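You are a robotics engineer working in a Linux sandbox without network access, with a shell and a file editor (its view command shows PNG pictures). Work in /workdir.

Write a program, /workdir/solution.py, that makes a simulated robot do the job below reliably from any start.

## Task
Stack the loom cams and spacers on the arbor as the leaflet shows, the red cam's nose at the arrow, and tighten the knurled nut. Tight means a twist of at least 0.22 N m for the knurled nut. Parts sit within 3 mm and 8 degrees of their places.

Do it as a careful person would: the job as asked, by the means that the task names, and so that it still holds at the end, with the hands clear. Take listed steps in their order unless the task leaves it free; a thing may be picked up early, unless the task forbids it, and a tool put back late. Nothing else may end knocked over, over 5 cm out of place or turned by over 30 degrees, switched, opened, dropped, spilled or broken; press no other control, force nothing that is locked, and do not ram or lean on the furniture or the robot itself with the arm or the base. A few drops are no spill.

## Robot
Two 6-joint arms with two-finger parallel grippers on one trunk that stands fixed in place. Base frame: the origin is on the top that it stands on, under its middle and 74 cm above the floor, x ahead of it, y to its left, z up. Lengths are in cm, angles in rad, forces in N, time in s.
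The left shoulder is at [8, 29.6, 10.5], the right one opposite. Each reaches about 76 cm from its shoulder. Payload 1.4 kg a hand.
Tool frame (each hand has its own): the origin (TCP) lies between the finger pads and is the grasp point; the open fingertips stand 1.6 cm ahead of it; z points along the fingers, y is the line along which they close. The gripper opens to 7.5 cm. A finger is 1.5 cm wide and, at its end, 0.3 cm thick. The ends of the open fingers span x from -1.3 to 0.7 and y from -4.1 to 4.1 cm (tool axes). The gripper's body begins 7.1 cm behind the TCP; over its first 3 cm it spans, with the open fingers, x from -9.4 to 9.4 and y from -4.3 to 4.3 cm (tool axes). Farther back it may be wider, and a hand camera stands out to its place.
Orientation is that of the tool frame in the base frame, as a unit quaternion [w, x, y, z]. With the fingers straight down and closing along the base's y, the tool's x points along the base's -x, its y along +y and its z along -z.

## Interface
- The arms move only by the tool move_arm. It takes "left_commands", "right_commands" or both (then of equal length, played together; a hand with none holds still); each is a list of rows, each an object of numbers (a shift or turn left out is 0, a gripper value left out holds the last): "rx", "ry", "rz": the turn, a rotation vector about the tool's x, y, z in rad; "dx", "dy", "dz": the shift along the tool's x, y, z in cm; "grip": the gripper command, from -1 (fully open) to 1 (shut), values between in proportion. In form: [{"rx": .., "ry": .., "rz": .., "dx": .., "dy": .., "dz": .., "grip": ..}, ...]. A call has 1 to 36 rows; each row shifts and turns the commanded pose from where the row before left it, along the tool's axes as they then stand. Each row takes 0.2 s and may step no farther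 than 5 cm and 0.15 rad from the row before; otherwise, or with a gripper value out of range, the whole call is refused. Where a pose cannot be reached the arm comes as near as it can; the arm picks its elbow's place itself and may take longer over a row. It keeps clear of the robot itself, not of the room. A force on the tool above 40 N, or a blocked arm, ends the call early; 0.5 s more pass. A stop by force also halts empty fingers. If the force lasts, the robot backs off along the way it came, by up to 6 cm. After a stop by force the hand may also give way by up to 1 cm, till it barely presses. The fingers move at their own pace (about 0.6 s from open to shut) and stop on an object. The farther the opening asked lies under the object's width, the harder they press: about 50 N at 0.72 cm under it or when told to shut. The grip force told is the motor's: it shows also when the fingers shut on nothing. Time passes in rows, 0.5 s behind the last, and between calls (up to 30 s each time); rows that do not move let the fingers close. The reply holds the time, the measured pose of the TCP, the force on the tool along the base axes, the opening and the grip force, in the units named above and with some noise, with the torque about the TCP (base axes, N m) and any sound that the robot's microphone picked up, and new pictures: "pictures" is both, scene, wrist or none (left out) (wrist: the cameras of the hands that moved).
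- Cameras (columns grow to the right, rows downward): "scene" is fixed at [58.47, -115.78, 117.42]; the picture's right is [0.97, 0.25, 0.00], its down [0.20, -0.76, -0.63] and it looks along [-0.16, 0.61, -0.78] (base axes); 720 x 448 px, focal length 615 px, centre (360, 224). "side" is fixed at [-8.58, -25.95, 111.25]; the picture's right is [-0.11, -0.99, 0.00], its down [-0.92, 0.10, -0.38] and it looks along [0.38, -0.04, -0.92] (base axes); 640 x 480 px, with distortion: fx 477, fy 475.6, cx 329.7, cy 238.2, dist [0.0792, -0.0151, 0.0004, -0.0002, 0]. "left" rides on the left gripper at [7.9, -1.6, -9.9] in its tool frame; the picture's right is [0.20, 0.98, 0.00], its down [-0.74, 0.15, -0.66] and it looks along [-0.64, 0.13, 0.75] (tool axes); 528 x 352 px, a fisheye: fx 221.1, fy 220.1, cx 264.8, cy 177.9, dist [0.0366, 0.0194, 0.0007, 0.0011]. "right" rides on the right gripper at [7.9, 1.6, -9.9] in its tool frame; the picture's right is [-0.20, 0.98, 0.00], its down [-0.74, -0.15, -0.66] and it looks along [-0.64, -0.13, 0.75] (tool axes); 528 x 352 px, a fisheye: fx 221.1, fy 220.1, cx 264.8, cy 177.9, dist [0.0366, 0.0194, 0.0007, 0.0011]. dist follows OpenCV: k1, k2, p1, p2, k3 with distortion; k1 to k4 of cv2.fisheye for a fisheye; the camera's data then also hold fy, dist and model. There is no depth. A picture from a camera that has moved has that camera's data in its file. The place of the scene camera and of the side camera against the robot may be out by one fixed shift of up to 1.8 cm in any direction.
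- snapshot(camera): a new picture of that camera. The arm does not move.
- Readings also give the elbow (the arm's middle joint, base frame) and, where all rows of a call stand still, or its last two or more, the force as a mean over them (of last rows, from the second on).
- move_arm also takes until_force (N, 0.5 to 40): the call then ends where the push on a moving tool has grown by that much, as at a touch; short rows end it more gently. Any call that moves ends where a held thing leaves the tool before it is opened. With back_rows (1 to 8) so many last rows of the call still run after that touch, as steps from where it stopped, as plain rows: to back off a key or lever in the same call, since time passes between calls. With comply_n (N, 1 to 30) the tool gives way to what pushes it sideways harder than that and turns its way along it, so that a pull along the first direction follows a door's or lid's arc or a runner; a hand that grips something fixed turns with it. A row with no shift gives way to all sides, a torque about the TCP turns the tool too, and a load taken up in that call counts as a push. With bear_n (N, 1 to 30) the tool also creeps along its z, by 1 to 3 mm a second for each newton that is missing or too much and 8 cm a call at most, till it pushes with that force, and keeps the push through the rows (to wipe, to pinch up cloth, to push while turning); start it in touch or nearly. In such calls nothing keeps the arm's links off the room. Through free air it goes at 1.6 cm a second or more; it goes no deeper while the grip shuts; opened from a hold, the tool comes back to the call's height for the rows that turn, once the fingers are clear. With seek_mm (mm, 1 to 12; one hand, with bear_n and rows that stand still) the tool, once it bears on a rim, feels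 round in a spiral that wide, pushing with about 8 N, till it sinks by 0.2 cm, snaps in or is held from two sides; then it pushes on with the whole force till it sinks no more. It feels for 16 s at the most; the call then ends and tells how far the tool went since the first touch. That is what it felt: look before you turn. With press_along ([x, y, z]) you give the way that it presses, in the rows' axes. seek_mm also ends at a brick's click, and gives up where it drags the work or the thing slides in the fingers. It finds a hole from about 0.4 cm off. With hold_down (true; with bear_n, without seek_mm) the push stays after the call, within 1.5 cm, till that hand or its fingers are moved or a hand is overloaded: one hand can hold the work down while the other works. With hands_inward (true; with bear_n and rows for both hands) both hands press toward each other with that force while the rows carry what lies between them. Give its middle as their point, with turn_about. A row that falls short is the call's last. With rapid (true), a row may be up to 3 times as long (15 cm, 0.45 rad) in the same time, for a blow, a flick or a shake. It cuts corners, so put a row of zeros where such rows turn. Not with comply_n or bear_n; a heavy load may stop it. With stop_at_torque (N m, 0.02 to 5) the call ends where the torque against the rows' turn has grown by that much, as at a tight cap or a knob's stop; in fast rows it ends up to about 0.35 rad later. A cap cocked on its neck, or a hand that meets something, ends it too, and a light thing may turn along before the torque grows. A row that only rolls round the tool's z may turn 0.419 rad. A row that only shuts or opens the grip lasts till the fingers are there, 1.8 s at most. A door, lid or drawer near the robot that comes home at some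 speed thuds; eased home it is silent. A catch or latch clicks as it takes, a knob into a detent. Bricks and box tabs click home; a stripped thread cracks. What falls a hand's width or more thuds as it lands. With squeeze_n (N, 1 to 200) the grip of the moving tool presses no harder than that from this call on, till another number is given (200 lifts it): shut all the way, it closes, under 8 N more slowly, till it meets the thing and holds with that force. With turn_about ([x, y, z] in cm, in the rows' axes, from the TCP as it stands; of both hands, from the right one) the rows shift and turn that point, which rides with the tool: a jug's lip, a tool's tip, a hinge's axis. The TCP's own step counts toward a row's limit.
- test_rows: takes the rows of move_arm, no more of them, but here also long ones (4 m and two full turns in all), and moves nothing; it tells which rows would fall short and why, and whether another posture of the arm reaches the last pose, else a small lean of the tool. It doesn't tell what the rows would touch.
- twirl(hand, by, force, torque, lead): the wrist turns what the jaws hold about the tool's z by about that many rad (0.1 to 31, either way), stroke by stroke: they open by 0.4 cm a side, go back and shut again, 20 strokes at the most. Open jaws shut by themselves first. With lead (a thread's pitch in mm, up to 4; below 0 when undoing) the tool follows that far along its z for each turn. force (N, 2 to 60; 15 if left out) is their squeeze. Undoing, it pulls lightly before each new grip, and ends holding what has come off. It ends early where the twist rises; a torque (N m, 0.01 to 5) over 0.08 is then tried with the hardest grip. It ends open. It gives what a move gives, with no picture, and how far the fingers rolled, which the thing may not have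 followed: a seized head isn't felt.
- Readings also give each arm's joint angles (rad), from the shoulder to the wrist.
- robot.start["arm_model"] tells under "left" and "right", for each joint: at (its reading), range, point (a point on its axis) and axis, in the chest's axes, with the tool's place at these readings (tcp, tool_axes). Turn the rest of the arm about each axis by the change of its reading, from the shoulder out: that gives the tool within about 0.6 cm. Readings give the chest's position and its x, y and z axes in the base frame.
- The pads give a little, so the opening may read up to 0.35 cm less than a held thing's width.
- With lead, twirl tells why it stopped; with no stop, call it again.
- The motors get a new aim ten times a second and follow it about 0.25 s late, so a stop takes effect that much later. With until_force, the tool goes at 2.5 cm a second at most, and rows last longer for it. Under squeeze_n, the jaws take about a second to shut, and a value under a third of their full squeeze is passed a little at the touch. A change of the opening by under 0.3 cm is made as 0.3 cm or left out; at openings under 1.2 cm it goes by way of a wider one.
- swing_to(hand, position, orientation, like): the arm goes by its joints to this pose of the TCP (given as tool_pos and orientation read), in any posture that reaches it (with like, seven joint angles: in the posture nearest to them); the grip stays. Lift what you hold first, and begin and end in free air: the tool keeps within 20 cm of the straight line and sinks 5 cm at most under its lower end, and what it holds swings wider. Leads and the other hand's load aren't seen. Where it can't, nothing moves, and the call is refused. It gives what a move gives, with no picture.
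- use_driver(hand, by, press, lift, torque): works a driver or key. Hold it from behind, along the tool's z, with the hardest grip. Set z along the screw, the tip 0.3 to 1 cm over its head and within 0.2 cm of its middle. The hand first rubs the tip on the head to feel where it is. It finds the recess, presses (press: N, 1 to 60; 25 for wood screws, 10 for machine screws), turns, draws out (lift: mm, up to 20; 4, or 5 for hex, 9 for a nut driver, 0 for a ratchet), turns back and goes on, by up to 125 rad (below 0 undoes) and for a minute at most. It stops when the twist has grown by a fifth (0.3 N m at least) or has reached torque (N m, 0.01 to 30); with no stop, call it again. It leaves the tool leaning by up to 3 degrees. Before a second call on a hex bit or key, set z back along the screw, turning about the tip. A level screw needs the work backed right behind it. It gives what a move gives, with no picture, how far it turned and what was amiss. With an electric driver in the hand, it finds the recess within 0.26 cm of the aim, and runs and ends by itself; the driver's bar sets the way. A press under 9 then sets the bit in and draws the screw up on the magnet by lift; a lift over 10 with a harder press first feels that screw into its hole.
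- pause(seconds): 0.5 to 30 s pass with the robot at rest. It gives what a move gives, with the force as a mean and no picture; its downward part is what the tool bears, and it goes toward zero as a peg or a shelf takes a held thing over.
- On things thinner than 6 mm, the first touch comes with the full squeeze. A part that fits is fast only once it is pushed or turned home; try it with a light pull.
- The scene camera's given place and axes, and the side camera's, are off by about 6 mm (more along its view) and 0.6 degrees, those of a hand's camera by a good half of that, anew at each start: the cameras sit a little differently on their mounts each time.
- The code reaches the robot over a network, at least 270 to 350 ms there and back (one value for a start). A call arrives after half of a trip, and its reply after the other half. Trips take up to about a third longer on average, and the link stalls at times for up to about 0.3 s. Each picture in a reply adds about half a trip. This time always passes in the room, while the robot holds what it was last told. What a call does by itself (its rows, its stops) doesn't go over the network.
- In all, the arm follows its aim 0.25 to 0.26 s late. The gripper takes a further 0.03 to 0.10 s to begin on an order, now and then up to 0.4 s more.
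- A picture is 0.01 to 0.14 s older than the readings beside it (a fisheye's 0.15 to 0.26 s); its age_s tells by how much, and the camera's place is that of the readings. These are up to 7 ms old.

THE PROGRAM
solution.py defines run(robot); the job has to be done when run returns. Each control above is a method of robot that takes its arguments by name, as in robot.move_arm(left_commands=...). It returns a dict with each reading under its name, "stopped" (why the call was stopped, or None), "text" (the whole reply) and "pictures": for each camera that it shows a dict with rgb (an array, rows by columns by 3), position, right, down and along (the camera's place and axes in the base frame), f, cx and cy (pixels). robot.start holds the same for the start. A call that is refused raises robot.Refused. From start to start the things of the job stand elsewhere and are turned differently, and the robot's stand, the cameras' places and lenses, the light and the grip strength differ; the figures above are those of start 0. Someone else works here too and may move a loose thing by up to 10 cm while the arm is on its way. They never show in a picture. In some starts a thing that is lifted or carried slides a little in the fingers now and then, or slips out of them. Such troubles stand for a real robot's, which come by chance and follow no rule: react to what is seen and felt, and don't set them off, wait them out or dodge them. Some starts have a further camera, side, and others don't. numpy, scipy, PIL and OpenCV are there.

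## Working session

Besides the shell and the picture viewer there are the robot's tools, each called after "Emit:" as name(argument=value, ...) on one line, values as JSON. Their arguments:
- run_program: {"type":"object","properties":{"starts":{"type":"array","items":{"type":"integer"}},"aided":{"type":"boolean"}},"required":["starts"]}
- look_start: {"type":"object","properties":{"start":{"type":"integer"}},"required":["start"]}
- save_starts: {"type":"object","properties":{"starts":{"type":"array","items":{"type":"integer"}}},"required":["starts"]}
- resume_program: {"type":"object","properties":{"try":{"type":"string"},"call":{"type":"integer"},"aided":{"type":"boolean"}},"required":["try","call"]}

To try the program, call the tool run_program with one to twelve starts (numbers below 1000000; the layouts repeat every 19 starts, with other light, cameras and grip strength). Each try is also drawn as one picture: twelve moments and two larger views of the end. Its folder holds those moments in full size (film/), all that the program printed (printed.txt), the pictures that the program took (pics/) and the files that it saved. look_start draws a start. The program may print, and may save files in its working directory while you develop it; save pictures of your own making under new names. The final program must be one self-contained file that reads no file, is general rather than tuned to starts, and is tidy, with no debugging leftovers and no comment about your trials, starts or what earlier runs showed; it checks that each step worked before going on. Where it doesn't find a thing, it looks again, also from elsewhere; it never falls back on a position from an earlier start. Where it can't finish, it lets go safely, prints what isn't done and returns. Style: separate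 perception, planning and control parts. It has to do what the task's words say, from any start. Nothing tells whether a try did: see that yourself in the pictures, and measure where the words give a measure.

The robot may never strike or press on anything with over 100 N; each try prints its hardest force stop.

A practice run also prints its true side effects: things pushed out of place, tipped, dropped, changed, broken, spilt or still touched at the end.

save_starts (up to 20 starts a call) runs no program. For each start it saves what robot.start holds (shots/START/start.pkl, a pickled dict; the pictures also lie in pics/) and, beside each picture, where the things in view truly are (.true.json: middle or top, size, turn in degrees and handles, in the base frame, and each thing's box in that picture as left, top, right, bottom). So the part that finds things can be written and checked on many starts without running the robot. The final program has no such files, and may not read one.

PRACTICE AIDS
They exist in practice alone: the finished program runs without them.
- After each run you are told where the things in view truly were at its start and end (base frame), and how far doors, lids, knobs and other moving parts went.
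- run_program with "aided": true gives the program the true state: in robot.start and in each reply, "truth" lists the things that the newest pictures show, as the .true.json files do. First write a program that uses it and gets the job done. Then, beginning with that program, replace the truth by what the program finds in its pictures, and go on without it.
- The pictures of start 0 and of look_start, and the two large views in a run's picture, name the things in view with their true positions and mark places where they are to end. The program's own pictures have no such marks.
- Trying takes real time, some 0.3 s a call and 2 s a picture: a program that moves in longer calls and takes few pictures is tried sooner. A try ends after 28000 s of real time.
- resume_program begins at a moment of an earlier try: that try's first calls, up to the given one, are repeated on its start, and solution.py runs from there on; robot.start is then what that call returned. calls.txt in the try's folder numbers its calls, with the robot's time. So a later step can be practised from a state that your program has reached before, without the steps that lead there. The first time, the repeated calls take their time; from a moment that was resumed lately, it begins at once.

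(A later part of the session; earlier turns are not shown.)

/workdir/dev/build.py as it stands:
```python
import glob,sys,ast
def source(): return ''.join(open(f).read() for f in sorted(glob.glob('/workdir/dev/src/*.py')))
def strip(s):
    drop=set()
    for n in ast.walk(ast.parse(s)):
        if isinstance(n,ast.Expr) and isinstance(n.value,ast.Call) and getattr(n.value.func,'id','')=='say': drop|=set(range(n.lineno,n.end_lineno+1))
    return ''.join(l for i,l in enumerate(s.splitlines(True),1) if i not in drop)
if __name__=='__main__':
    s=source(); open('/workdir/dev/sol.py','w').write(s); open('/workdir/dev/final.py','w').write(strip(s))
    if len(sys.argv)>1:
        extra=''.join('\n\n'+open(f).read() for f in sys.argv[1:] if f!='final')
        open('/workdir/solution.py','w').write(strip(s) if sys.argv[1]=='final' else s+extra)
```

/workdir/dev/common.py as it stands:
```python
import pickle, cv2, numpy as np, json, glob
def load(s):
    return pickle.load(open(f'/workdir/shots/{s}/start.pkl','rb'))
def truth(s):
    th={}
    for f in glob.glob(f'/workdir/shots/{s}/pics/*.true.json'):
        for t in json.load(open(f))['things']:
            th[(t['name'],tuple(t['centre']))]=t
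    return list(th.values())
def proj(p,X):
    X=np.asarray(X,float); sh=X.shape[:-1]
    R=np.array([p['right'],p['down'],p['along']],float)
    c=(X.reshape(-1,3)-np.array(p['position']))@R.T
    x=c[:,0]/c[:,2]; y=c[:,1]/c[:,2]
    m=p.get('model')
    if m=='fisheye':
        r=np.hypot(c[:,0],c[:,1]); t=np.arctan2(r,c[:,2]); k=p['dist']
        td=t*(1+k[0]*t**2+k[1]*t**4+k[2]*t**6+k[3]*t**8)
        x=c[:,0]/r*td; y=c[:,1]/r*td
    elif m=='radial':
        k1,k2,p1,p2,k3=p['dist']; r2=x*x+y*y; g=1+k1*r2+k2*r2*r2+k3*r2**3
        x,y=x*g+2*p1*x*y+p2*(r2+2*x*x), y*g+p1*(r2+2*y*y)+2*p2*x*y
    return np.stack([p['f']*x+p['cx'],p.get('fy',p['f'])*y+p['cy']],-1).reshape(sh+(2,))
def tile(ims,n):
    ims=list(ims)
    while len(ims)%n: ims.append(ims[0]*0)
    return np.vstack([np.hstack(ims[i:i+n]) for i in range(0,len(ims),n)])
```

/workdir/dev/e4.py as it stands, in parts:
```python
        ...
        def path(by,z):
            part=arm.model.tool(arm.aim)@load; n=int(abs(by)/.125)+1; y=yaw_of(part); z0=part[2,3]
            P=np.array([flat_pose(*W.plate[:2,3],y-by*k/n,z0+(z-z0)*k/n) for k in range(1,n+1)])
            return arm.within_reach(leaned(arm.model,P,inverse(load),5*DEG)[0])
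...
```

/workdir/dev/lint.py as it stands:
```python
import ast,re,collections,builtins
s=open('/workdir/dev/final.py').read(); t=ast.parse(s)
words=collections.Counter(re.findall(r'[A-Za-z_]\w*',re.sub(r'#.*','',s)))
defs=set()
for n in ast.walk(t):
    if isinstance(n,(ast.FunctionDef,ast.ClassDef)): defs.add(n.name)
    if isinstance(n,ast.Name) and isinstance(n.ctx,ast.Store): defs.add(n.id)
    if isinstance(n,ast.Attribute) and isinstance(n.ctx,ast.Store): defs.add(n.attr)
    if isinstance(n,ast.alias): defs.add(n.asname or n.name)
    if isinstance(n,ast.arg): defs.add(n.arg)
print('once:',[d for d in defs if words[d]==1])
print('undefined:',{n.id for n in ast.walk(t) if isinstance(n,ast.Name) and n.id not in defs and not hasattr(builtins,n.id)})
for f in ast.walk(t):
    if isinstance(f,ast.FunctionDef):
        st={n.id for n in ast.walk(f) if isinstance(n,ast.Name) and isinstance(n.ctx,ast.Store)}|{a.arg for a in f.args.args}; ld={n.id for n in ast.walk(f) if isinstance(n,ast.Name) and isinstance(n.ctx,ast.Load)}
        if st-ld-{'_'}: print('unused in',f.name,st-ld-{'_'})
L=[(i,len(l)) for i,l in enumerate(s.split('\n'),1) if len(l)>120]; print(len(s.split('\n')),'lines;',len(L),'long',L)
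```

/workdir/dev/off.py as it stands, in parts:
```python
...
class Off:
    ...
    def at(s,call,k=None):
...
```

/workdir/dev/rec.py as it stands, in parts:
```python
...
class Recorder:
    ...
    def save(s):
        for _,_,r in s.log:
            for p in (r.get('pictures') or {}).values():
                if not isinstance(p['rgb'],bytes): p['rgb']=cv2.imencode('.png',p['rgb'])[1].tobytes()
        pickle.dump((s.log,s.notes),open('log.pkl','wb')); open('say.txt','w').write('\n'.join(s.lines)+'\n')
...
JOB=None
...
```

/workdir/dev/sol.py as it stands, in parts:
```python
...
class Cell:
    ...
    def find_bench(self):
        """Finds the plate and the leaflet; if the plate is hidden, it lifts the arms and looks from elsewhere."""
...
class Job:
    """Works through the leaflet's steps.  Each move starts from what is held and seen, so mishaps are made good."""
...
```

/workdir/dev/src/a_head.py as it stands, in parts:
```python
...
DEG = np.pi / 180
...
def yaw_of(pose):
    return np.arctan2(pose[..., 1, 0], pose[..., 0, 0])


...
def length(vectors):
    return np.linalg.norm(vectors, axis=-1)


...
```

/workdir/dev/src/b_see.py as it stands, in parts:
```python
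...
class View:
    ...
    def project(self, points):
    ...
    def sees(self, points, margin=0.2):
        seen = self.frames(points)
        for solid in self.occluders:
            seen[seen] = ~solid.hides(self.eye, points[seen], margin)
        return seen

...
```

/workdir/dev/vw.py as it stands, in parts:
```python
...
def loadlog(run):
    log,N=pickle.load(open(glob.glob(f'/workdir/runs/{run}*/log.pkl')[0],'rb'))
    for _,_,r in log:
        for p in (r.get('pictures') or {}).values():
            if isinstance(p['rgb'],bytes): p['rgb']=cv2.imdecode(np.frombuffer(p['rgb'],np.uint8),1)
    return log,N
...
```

```bash
cd /workdir/dev && export OMP_NUM_THREADS=1 OPENBLAS_NUM_THREADS=1 && cat > t_noside.py <<'E'
from off import *
import json
for s in range(39):
    st=pickle.load(open(f'/workdir/shots/{s}/start.pkl','rb')); st['pictures'].pop('side'); J=Job(types.SimpleNamespace(start=st)); C=J.cell; W=J.world
    T=json.load(open(f'/workdir/shots/{s}/pics/000_side.true.json')); T=T if isinstance(T,list) else T.get('things',T)
    lf=[t for t in T if 'leaf' in t['name']]
    try: C.find_bench()
    except AttributeError as e: print(s,'must move'); continue
    print(s,W.plate[:2,3].round(1),(yaw_of(W.plate)/DEG).round(0),'leaflet',None if W.leaflet is None else (W.leaflet[:2,3]-lf[0]['centre'][:2]).round(1) if lf else '?', 'cam',st['pictures']['scene']['position'][:2])
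E
python t_noside.py
```

```text
0 [ 32.6 -23. ] -45.0 leaflet [-1.3  1.7] cam [  58.47 -115.78]
1 [22.3 15.2] -90.0 leaflet [1.2 1.9] cam [-14.96 -55.62]
2 [17.5  7.7] -90.0 leaflet None cam [-38.71  88.7 ]
3 [32.6 23.2] -135.0 leaflet ? cam [55.88 96.7 ]
4 [21.4  6.3] -90.0 leaflet [-0.1  2.5] cam [-95.01 -81.88]
5 [28.1  3.6] -91.0 leaflet [ 2.3 -1.6] cam [-10.12  57.39]
6 [32.7 23.3] -135.0 leaflet [0.2 0.5] cam [  2.47 -31.49]
7 [23.5 13.7] -90.0 leaflet None cam [-39.22 109.85]
8 [26.  17.8] -89.0 leaflet [-0.5 -0.9] cam [-20.61 -39.7 ]
9 [28.2  9.6] -91.0 leaflet None cam [-39.42  99.94]
10 [21.   5.8] -90.0 leaflet None cam [-52.45  88.69]
11 [27.6 10.5] -90.0 leaflet [2.4 1.6] cam [ -3.23 -58.82]
12 [28. 19.] -90.0 leaflet [1.8 0.3] cam [ 34.28 -41.17]
13 must move
14 must move
15 [27.8 10.1] -90.0 leaflet [1.7 1.3] cam [ -5.66 -62.82]
16 must move
17 [21.9  7.6] -90.0 leaflet [ 0.1 -1.6] cam [-58.52 -53.37]
18 [26.5  3.5] -90.0 leaflet [0.2 0. ] cam [-40.26 -76.93]
19 [ 33.6 -21.9] -46.0 leaflet [0.4 2.6] cam [ 71.14 -97.99]
20 [21.3 15.4] -90.0 leaflet None cam [-64.86 114.86]
21 [18.7  7.1] -90.0 leaflet [ 2.4 -2.6] cam [-54.76  76.8 ]
22 [32.9 22.1] -135.0 leaflet ? cam [48.14 94.83]
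23 [22.1  5.5] -90.0 leaflet [1.  2.4] cam [ 17.85 -50.13]
24 [29.4  2.8] -90.0 leaflet None cam [-10.63  61.14]
25 [33.7 22.9] -136.0 leaflet [ 1.5 -0.3] cam [ -6.97 -26.96]
26 [23.3 14. ] -90.0 leaflet [1.9 0. ] cam [-23.75  51.68]
27 [25.2 17.2] -90.0 leaflet [-1.7 -2.4] cam [-39.16 -58.57]
28 [28.7 10.6] -90.0 leaflet [3.6 2. ] cam [-34.86 -46.94]
29 [23.   8.9] -90.0 leaflet [ 1.7 -0.9] cam [-36.72 -60.28]
30 [26.3  9.9] -90.0 leaflet [0. 1.] cam [-38.36 -96.39]
31 [27.4 20.4] -89.0 leaflet [1.1 1.8] cam [-19.84 -24.12]
32 [32.6 23.9] -135.0 leaflet [0.5 1.2] cam [-74.59 -10.79]
33 [27.8  9.4] -90.0 leaflet [1.9 0.9] cam [-42.25 -58.92]
34 [27.9  9.8] -90.0 leaflet [2.3 1.4] cam [-20.39 -51.  ]
35 [27.6 10. ] -91.0 leaflet [ 1.8 -0.4] cam [-26.21  67.13]
36 [23.1 11.4] -90.0 leaflet [3.3 4.1] cam [-22.82 -58.35]
37 [26.8  3.5] -90.0 leaflet [ 0.6 -1.4] cam [-42.93  61.02]
38 [ 34.6 -21.1] -46.0 leaflet [1.6 3.3] cam [  41.06 -109.44]
```

```bash
cd /workdir && cat > dev/e8.py <<'E'
real_run=run; real_init=Job.__init__
def init(s,robot):
    global JOB
    real_init(s,robot); JOB=s
Job.__init__=init
def run(robot):
    robot.start['pictures'].pop('side',None)
    R=Recorder(robot)
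    try: real_run(R)
    except Exception: print(traceback.format_exc()[-600:])
    print('calls',len(R.log)); R.save()
E
python dev/build.py dev/rec.py dev/e8.py && python -c "import solution"
```

```text
(no output)
```

Emit:
run_program(starts=[20,2,23,24,25,16,7,9,10,13,14,37], aided=true)

```text
start 20: the program ran to its end; ended at 1389 s after 603 calls; force stops 0; side effects: none; picture: runs/028_start20/film.png
truly, at the start (base frame, cm): loom cam middle [25.7, 24.8, 0.6], turned -15.0 degrees; cam spacer middle [17.6, 27.0, 0.6], turned -36.0 degrees; loom cam middle [9.2, -8.9, 0.6], turned 89.0 degrees; cam spacer middle [33.6, 45.1, 0.6], turned 157.0 degrees; loom cam middle [23.1, 51.7, 0.6], turned -130.0 degrees; cam spacer middle [4.6, 8.3, 0.6], turned 155.0 degrees; loom cam middle [24.4, -0.9, 0.6], turned 77.0 degrees; thrust collar middle [33.1, 4.4, 0.5], turned -1.0 degrees; knurled nut middle [37.1, -11.2, 0.9], turned 157.0 degrees; cam leaflet middle [54.6, 15.2, 13.3], turned -95.0 degrees
truly, at the end (base frame, cm): loom cam middle [21.8, 12.8, 3.6], turned -90.0 degrees; cam spacer middle [21.8, 14.0, 4.8], turned 5.0 degrees; loom cam middle [23.0, 14.0, 6.0], turned -1.0 degrees; loom cam middle [21.8, 15.2, 8.4], turned 90.0 degrees; cam spacer middle [21.8, 14.0, 9.6], turned 156.0 degrees; loom cam middle [20.6, 14.0, 10.8], turned 180.0 degrees; thrust collar middle [21.8, 14.0, 11.9], turned -61.0 degrees; knurled nut middle [21.8, 14.0, 13.3], turned 36.0 degrees
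Step 4: the left arm stopped short: stopped in row 7 (left hand): the held thing left the tool; the commanded pose is now the measured one.
Step 5: the left arm stopped short: stopped in row 15 (left hand): the held thing left the tool; the commanded pose is now the measured one.
Done: all parts are seated on the arbor and the nut is tight.
calls 604

start 2: the program ran to its end; ended at 1182 s after 531 calls; force stops 0; side effects: none; picture: runs/028_start2/film.png
truly, at the start (base frame, cm): loom cam middle [28.8, 20.1, 0.6], turned 97.0 degrees; cam spacer middle [6.9, 7.0, 0.6], turned 102.0 degrees; loom cam middle [17.3, -16.1, 0.6], turned 74.0 degrees; cam spacer middle [27.1, 27.3, 0.6], turned 5.0 degrees; loom cam middle [24.4, 35.9, 0.6], turned 80.0 degrees; cam spacer middle [10.1, -1.4, 0.6], turned -44.0 degrees; loom cam middle [22.8, -2.2, 0.6], turned 54.0 degrees; thrust collar middle [32.7, -3.3, 0.5], turned -74.0 degrees; knurled nut middle [31.3, -23.7, 0.9], turned 110.0 degrees; cam leaflet middle [51.0, 6.8, 13.3], turned -86.0 degrees
truly, at the end (base frame, cm): loom cam middle [16.8, 7.8, 3.6], turned -90.0 degrees; cam spacer middle [16.8, 9.0, 4.8], turned -75.0 degrees; loom cam middle [18.0, 9.0, 6.0], turned 0.0 degrees; cam spacer middle [16.7, 9.0, 9.6], turned 55.0 degrees; loom cam middle [16.8, 10.2, 8.4], turned 90.0 degrees; cam spacer middle [16.8, 8.9, 7.2], turned 47.0 degrees; loom cam middle [15.6, 9.0, 10.8], turned 179.0 degrees; thrust collar middle [16.7, 9.1, 11.9], turned -134.0 degrees; knurled nut middle [16.8, 9.0, 13.3], turned -117.0 degrees
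Done: all parts are seated on the arbor and the nut is tight.
calls 532

start 23: the program ran to its end; ended at 1347 s after 652 calls; force stops 0; side effects: none; picture: runs/028_start23/film.png
truly, at the start (base frame, cm): loom cam middle [31.8, 12.9, 0.6], turned -145.0 degrees; cam spacer middle [0.8, 8.9, 0.6], turned 9.0 degrees; loom cam middle [26.9, -27.5, 0.6], turned 126.0 degrees; cam spacer middle [28.7, 30.2, 0.6], turned -46.0 degrees; loom cam middle [27.2, 41.7, 0.6], turned -73.0 degrees; cam spacer middle [4.9, -15.4, 0.6], turned -170.0 degrees; loom cam middle [30.2, 1.1, 0.6], turned -78.0 degrees; thrust collar middle [36.0, -9.7, 0.5], turned -43.0 degrees; knurled nut middle [40.1, -32.5, 0.9], turned -72.0 degrees; cam leaflet middle [54.0, 14.7, 13.3], turned -96.0 degrees
truly, at the end (base frame, cm): loom cam middle [21.8, 2.8, 3.6], turned -90.0 degrees; cam spacer middle [21.8, 4.0, 7.2], turned -66.0 degrees; loom cam middle [23.0, 4.0, 6.0], turned 0.0 degrees; cam spacer middle [21.9, 4.0, 4.8], turned -105.0 degrees; loom cam middle [21.8, 5.2, 8.4], turned 90.0 degrees; cam spacer middle [21.9, 4.0, 9.6], turned 70.0 degrees; loom cam middle [20.6, 4.0, 10.8], turned 180.0 degrees; thrust collar middle [21.8, 4.0, 11.9], turned 177.0 degrees; knurled nut middle [21.8, 4.0, 13.3], turned -77.0 degrees
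Step 9: the right arm stopped short: out of reach.
Done: all parts are seated on the arbor and the nut is tight.
calls 653

start 24: the program ran to its end; ended at 1537 s after 739 calls; force stops 0; side effects: none; picture: runs/028_start24/film.png
truly, at the start (base frame, cm): loom cam middle [33.7, 23.5, 0.6], turned 105.0 degrees; cam spacer middle [39.7, 33.2, 0.6], turned -38.0 degrees; loom cam middle [30.8, -25.1, 0.6], turned 179.0 degrees; cam spacer middle [32.1, 36.0, 0.6], turned 80.0 degrees; loom cam middle [22.5, 28.2, 0.6], turned -140.0 degrees; cam spacer middle [15.4, -0.2, 0.6], turned 157.0 degrees; loom cam middle [36.0, -7.7, 0.6], turned -177.0 degrees; thrust collar middle [13.0, -16.2, 0.5], turned 150.0 degrees; knurled nut middle [44.1, -12.8, 0.9], turned -59.0 degrees; cam leaflet middle [60.3, 2.9, 13.3], turned -91.0 degrees
truly, at the end (base frame, cm): loom cam middle [26.8, 2.8, 3.6], turned -90.0 degrees; cam spacer middle [26.8, 4.0, 4.8], turned 93.0 degrees; loom cam middle [28.0, 4.0, 6.0], turned 0.0 degrees; cam spacer middle [26.8, 4.1, 7.2], turned 50.0 degrees; loom cam middle [26.8, 5.2, 8.4], turned 90.0 degrees; cam spacer middle [26.8, 4.0, 9.6], turned -59.0 degrees; loom cam middle [25.6, 4.0, 10.8], turned 180.0 degrees; thrust collar middle [26.7, 4.0, 11.9], turned 60.0 degrees; knurled nut middle [26.8, 4.0, 13.3], turned 94.0 degrees
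Step 1: the left arm stopped short: stopped in row 10 (left hand): the held thing left the tool; the commanded pose is now the measured one.
Step 1: the left arm stopped short: stopped in row 9 (left hand): the held thing left the tool; the commanded pose is now the measured one.
Step 2: the left arm stopped short: stopped in row 19 (left hand): the held thing left the tool; the commanded pose is now the measured one.
Done: all parts are seated on the arbor and the nut is tight.
calls 740

start 25: the program ran to its end; ended at 1006 s after 483 calls; force stops 0; side effects: none; picture: runs/028_start25/film.png
truly, at the start (base frame, cm): loom cam middle [45.9, 28.2, 0.6], turned -161.0 degrees; cam spacer middle [32.2, 35.9, 0.6], turned -102.0 degrees; loom cam middle [6.4, 13.1, 0.6], turned -85.0 degrees; cam spacer middle [60.3, 32.3, 0.6], turned -121.0 degrees; loom cam middle [44.1, 43.8, 0.6], turned -168.0 degrees; cam spacer middle [15.6, 31.6, 0.6], turned 102.0 degrees; loom cam middle [37.3, 8.6, 0.6], turned 65.0 degrees; thrust collar middle [6.0, -10.7, 0.5], turned 131.0 degrees; knurled nut middle [17.4, 3.4, 0.9], turned 118.0 degrees; cam leaflet middle [50.5, -3.7, 13.3], turned -138.0 degrees
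truly, at the end (base frame, cm): loom cam middle [31.5, 22.0, 3.6], turned -137.0 degrees; cam spacer middle [32.4, 22.8, 4.8], turned -117.0 degrees; loom cam middle [33.2, 21.9, 6.0], turned -45.0 degrees; cam spacer middle [32.4, 22.7, 9.6], turned 103.0 degrees; loom cam middle [33.3, 23.6, 8.4], turned 45.0 degrees; cam spacer middle [32.4, 22.7, 7.2], turned 156.0 degrees; loom cam middle [31.5, 23.6, 10.8], turned 134.0 degrees; thrust collar middle [32.4, 22.7, 11.9], turned -145.0 degrees; knurled nut middle [32.4, 22.8, 13.3], turned 119.0 degrees; cam leaflet middle [50.5, -3.7, 13.3], turned -138.0 degrees
Done: all parts are seated on the arbor and the nut is tight.
calls 484

start 16: the program ran to its end; ended at 1283 s after 597 calls; force stops 0; side effects: none; picture: runs/028_start16/film.png
truly, at the start (base frame, cm): loom cam middle [24.4, 21.3, 0.6], turned 44.0 degrees; cam spacer middle [27.6, 30.2, 0.6], turned -46.0 degrees; loom cam middle [21.6, -22.4, 0.6], turned -113.0 degrees; cam spacer middle [43.9, 41.9, 0.6], turned -150.0 degrees; loom cam middle [16.4, 40.4, 0.6], turned 126.0 degrees; cam spacer middle [22.8, -4.7, 0.6], turned -46.0 degrees; loom cam middle [34.6, -11.8, 0.6], turned 53.0 degrees; thrust collar middle [43.0, -22.4, 0.5], turned -92.0 degrees; knurled nut middle [41.3, -31.2, 0.9], turned 66.0 degrees; cam leaflet middle [55.8, 12.1, 13.3], turned -86.0 degrees
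truly, at the end (base frame, cm): loom cam middle [26.8, 7.8, 3.6], turned -90.0 degrees; cam spacer middle [26.8, 8.9, 9.6], turned -18.0 degrees; loom cam middle [28.0, 9.0, 6.0], turned 0.0 degrees; cam spacer middle [26.8, 9.0, 7.2], turned -172.0 degrees; loom cam middle [26.8, 10.2, 8.4], turned 90.0 degrees; cam spacer middle [26.8, 9.1, 4.8], turned 127.0 degrees; loom cam middle [25.6, 9.0, 10.8], turned 180.0 degrees; thrust collar middle [26.8, 9.0, 11.9], turned -33.0 degrees; knurled nut middle [26.8, 9.0, 13.3], turned -138.0 degrees; yarn bobbin middle [15.8, -81.0, 3.5], turned -180.0 degrees
Step 8: the thrust collar does not come to rest over the arbor.
Done: all parts are seated on the arbor and the nut is tight.
calls 598

start 7: the program ran to its end; ended at 1356 s after 626 calls; force stops 0; side effects: none; picture: runs/028_start7/film.png
truly, at the start (base frame, cm): loom cam middle [29.3, 35.3, 0.6], turned -41.0 degrees; cam spacer middle [18.1, 36.6, 0.6], turned -113.0 degrees; loom cam middle [20.8, -8.6, 0.6], turned 113.0 degrees; cam spacer middle [40.8, 46.0, 0.6], turned -14.0 degrees; loom cam middle [14.3, 47.8, 0.6], turned 33.0 degrees; cam spacer middle [14.1, -0.5, 0.6], turned -143.0 degrees; loom cam middle [28.8, 1.1, 0.6], turned 90.0 degrees; thrust collar middle [22.6, -26.4, 0.5], turned 92.0 degrees; knurled nut middle [13.2, -19.9, 0.9], turned -159.0 degrees; cam leaflet middle [54.9, 18.0, 13.3], turned -88.0 degrees
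truly, at the end (base frame, cm): loom cam middle [21.8, 12.8, 3.6], turned -90.0 degrees; cam spacer middle [21.9, 14.0, 7.2], turned -71.0 degrees; loom cam middle [23.0, 14.0, 6.0], turned -1.0 degrees; cam spacer middle [21.7, 14.0, 4.8], turned -72.0 degrees; loom cam middle [21.8, 15.2, 8.4], turned 90.0 degrees; cam spacer middle [21.8, 13.9, 9.6], turned -82.0 degrees; loom cam middle [20.6, 14.0, 10.8], turned 180.0 degrees; thrust collar middle [21.8, 14.0, 11.9], turned -35.0 degrees; knurled nut middle [21.8, 14.0, 13.3], turned -88.0 degrees
Step 9: the knurled nut catches on the arbor.
Done: all parts are seated on the arbor and the nut is tight.
calls 627

start 9: the program ran to its end; ended at 1144 s after 325 calls; force stops 0; side effects: none; picture: runs/028_start9/film.png
truly, at the start (base frame, cm): loom cam middle [36.6, 13.1, 0.6], turned -39.0 degrees; cam spacer middle [29.5, 22.3, 0.6], turned -61.0 degrees; loom cam middle [34.1, -14.3, 0.6], turned 153.0 degrees; cam spacer middle [34.8, 39.5, 0.6], turned -37.0 degrees; loom cam middle [15.6, 43.0, 0.6], turned 92.0 degrees; cam spacer middle [7.9, -8.9, 0.6], turned -154.0 degrees; loom cam middle [22.6, -5.7, 0.6], turned 176.0 degrees; thrust collar middle [15.8, 5.3, 0.5], turned 153.0 degrees; knurled nut middle [33.8, -28.3, 0.9], turned 176.0 degrees; cam leaflet middle [60.1, 4.3, 13.3], turned -96.0 degrees
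truly, at the end (base frame, cm): loom cam middle [26.8, 7.8, 3.6], turned -91.0 degrees; cam spacer middle [29.0, 30.4, 0.6], turned -68.0 degrees; loom cam middle [39.5, 1.2, 1.9], turned 96.0 degrees; cam spacer middle [26.8, 9.1, 4.8], turned 92.0 degrees; loom cam middle [15.6, 43.0, 0.6], turned 92.0 degrees; cam spacer middle [7.9, -8.9, 0.6], turned -154.0 degrees; loom cam middle [22.6, -5.7, 0.6], turned 176.0 degrees; thrust collar middle [15.8, 5.3, 0.5], turned 153.0 degrees; knurled nut middle [33.8, -28.3, 0.9], turned 176.0 degrees
Step 3: the right arm stopped short: stopped in row 32 (right hand): the held thing left the tool; the commanded pose is now the measured one.
Step 3: the left arm stopped short: stopped in row 6 (left hand): the held thing left the tool; the commanded pose is now the measured one.
Step 3: the left arm stopped short: out of reach.
Step 3: no yellow cam is to be found.
Step 3: no yellow cam is to be found.
Stopped: the yellow cam did not go on after 5 mishaps.  Not done: yellow cam, spacer, green cam, spacer, blue cam, thrust collar, knurled nut.
calls 326

start 10: the program ran to its end; ended at 999 s after 287 calls; force stops 0; side effects: none; picture: runs/028_start10/film.png
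truly, at the start (base frame, cm): loom cam middle [32.7, 15.2, 0.6], turned 93.0 degrees; cam spacer middle [17.7, 27.0, 0.6], turned 136.0 degrees; loom cam middle [13.2, -9.7, 0.6], turned 90.0 degrees; cam spacer middle [40.5, 32.0, 0.6], turned -131.0 degrees; loom cam middle [19.5, 47.8, 0.6], turned -79.0 degrees; cam spacer middle [24.7, -2.1, 0.6], turned -129.0 degrees; loom cam middle [35.1, 1.6, 0.6], turned 67.0 degrees; thrust collar middle [28.9, -28.6, 0.5], turned -55.0 degrees; knurled nut middle [27.5, -16.9, 0.9], turned 69.0 degrees; cam leaflet middle [55.4, 18.5, 13.3], turned -89.0 degrees
truly, at the end (base frame, cm): loom cam middle [21.8, 7.8, 3.6], turned -91.0 degrees; cam spacer middle [21.8, 9.1, 4.8], turned 154.0 degrees; loom cam middle [23.0, 9.0, 6.0], turned 1.0 degrees; cam spacer middle [40.5, 32.0, 0.6], turned -131.0 degrees; loom cam middle [19.5, 47.8, 0.6], turned -79.0 degrees; cam spacer middle [24.9, -1.8, 0.6], turned -126.0 degrees; loom cam middle [35.1, 1.6, 0.6], turned 67.0 degrees; thrust collar middle [28.9, -28.6, 0.5], turned -55.0 degrees; knurled nut middle [27.5, -16.9, 0.9], turned 69.0 degrees
Step 2: no hand can get at the spacer where it lies.
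Step 4: the spacer has slipped out of the fingers.
Step 4: no hand can get at the spacer where it lies.
Step 4: no hand can get at the spacer where it lies.
Step 4: no hand can get at the spacer where it lies.
Step 4: no hand can get at the spacer where it lies.
Step 4: no hand can get at the spacer where it lies.
Step 4: no hand can get at the spacer where it lies.
Step 4: no hand can get at the spacer where it lies.
Step 4: no hand can get at the spacer where it lies.
Step 4: no hand can get at the spacer where it lies.
Step 4: no hand can get at the spacer where it lies.
Step 4: no hand can get at the spacer where it lies.
Step 4: no hand can get at the spacer where it lies.
Step 4: no hand can get at the spacer where it lies.
Step 4: no hand can get at the spacer where it lies.
Step 4: no hand can get at the spacer where it lies.
Step 4: no hand can get at the spacer where it lies.
Step 4: no hand can get at the spacer where it lies.
Step 4: no hand can get at the spacer where it lies.
Step 4: no hand can get at the spacer where it lies.
Step 4: no hand can get at the spacer where it lies.
Step 4: no hand can get at the spacer where it lies.
Step 4: no hand can get at the spacer where it lies.
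Step 4: no hand can get at the spacer where it lies.
Step 4: no hand can get at the spacer where it lies.
Step 4: no hand can get at the spacer where it lies.
Step 4: no hand can get at the spacer where it lies.
Step 4: no hand can get at the spacer where it lies.
Step 4: no hand can get at the spacer where it lies.
Step 4: no hand can get at the spacer where it lies.
Stopped: the spacer did not go on after 30 mishaps.  Not done: spacer, green cam, spacer, blue cam, thrust collar, knurled nut.
calls 288

start 13: the program ran to its end; ended at 20 s after 4 calls; force stops 0; side effects: none; picture: runs/028_start13/film.png
truly, at the start (base frame, cm): loom cam middle [47.8, 27.1, 0.6], turned -5.0 degrees; cam spacer middle [29.9, 32.4, 0.6], turned 68.0 degrees; loom cam middle [18.1, 1.5, 0.6], turned 168.0 degrees; cam spacer middle [56.1, 36.5, 0.6], turned 153.0 degrees; loom cam middle [33.2, 50.7, 0.6], turned 125.0 degrees; cam spacer middle [17.0, 32.4, 0.6], turned 152.0 degrees; loom cam middle [40.2, 15.0, 0.6], turned 24.0 degrees; thrust collar middle [-0.5, 13.8, 0.5], turned -28.0 degrees; knurled nut middle [18.8, -12.8, 0.9], turned -132.0 degrees; cam leaflet middle [54.5, 3.4, 13.3], turned -131.0 degrees
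truly, at the end (base frame, cm): loom cam middle [47.8, 27.1, 0.6], turned -5.0 degrees; cam spacer middle [29.9, 32.4, 0.6], turned 68.0 degrees; loom cam middle [18.1, 1.5, 0.6], turned 168.0 degrees; cam spacer middle [56.1, 36.5, 0.6], turned 153.0 degrees; loom cam middle [33.2, 50.7, 0.6], turned 125.0 degrees; cam spacer middle [17.0, 32.4, 0.6], turned 152.0 degrees; loom cam middle [40.2, 15.0, 0.6], turned 24.0 degrees; thrust collar middle [-0.5, 13.8, 0.5], turned -28.0 degrees; knurled nut middle [18.8, -12.8, 0.9], turned -132.0 degrees
Stopped: the right arm stopped short: stopped in row 17 (right hand): the arm was blocked (hand on something outside); the commanded pose is now the measured one.  Not done: red cam, spacer, yellow cam, spacer, green cam, spacer, blue cam, thrust collar, knurled nut.
calls 5

start 14: the program ran to its end; ended at 1370 s after 413 calls; force stops 0; side effects: none; picture: runs/028_start14/film.png
truly, at the start (base frame, cm): loom cam middle [29.8, 20.1, 0.6], turned -142.0 degrees; cam spacer middle [25.5, 34.8, 0.6], turned 145.0 degrees; loom cam middle [24.1, -19.4, 0.6], turned -110.0 degrees; cam spacer middle [44.5, 36.1, 0.6], turned -45.0 degrees; loom cam middle [34.4, 46.3, 0.6], turned 25.0 degrees; cam spacer middle [13.0, 5.5, 0.6], turned 62.0 degrees; loom cam middle [34.0, -13.2, 0.6], turned -29.0 degrees; thrust collar middle [44.8, 4.8, 0.5], turned 11.0 degrees; knurled nut middle [39.5, -23.2, 0.9], turned 64.0 degrees; cam leaflet middle [58.9, 10.2, 13.3], turned -90.0 degrees
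truly, at the end (base frame, cm): loom cam middle [26.8, 7.8, 3.6], turned -90.0 degrees; cam spacer middle [26.8, 8.9, 7.2], turned 165.0 degrees; loom cam middle [28.0, 9.0, 6.0], turned 0.0 degrees; cam spacer middle [44.5, 36.1, 0.6], turned -45.0 degrees; loom cam middle [26.8, 10.2, 8.4], turned 90.0 degrees; cam spacer middle [26.9, 9.0, 4.8], turned -176.0 degrees; loom cam middle [34.0, -13.2, 0.6], turned -29.0 degrees; thrust collar middle [44.8, 4.8, 0.5], turned 11.0 degrees; knurled nut middle [39.5, -23.2, 0.9], turned 64.0 degrees; yarn bobbin middle [15.8, -81.0, 3.5], turned -180.0 degrees
Step 6: no hand can get at the spacer where it lies.
Step 6: no hand can get at the spacer where it lies.
Step 6: no hand can get at the spacer where it lies.
Step 6: no hand can get at the spacer where it lies.
Step 6: no hand can get at the spacer where it lies.
Step 6: no hand can get at the spacer where it lies.
Step 6: no hand can get at the spacer where it lies.
Step 6: no hand can get at the spacer where it lies.
Step 6: no hand can get at the spacer where it lies.
Step 6: no hand can get at the spacer where it lies.
Step 6: no hand can get at the spacer where it lies.
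Step 6: no hand can get at the spacer where it lies.
Step 6: no hand can get at the spacer where it lies.
Step 6: no hand can get at the spacer where it lies.
Step 6: no hand can get at the spacer where it lies.
Step 6: no hand can get at the spacer where it lies.
Step 6: no hand can get at the spacer where it lies.
Step 6: no hand can get at the spacer where it lies.
Step 6: no hand can get at the spacer where it lies.
Step 6: no hand can get at the spacer where it lies.
Step 6: no hand can get at the spacer where it lies.
Step 6: no hand can get at the spacer where it lies.
Step 6: no hand can get at the spacer where it lies.
Step 6: no hand can get at the spacer where it lies.
Step 6: no hand can get at the spacer where it lies.
Step 6: no hand can get at the spacer where it lies.
Step 6: no hand can get at the spacer where it lies.
Step 6: no hand can get at the spacer where it lies.
Step 6: no hand can get at the spacer where it lies.
Step 6: no hand can get at the spacer where it lies.
Stopped: the spacer did not go on after 30 mishaps.  Not done: spacer, blue cam, thrust collar, knurled nut.
calls 414

start 37: the program ran to its end; ended at 1228 s after 544 calls; force stops 0; side effects: none; picture: runs/028_start37/film.png
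truly, at the start (base frame, cm): loom cam middle [32.4, 16.7, 0.6], turned -75.0 degrees; cam spacer middle [25.1, 16.4, 0.6], turned 114.0 degrees; loom cam middle [6.0, -11.3, 0.6], turned 72.0 degrees; cam spacer middle [28.3, 39.3, 0.6], turned 72.0 degrees; loom cam middle [28.8, 27.2, 0.6], turned 78.0 degrees; cam spacer middle [28.7, -21.9, 0.6], turned -148.0 degrees; loom cam middle [36.6, -12.7, 0.6], turned 32.0 degrees; thrust collar middle [39.9, -3.9, 0.5], turned -35.0 degrees; knurled nut middle [36.9, -22.5, 0.9], turned -130.0 degrees; cam leaflet middle [57.7, -8.2, 13.3], turned -88.0 degrees
truly, at the end (base frame, cm): loom cam middle [26.8, 2.8, 3.6], turned -90.0 degrees; cam spacer middle [26.9, 4.0, 4.8], turned -116.0 degrees; loom cam middle [28.0, 4.0, 6.0], turned 0.0 degrees; cam spacer middle [26.7, 4.0, 9.6], turned -17.0 degrees; loom cam middle [26.8, 5.2, 8.4], turned 90.0 degrees; cam spacer middle [26.8, 4.0, 7.2], turned 72.0 degrees; loom cam middle [25.6, 4.0, 10.8], turned 180.0 degrees; thrust collar middle [26.7, 4.0, 11.9], turned -155.0 degrees; knurled nut middle [26.8, 4.0, 13.3], turned -33.0 degrees
Done: all parts are seated on the arbor and the nut is tight.
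calls 545
```

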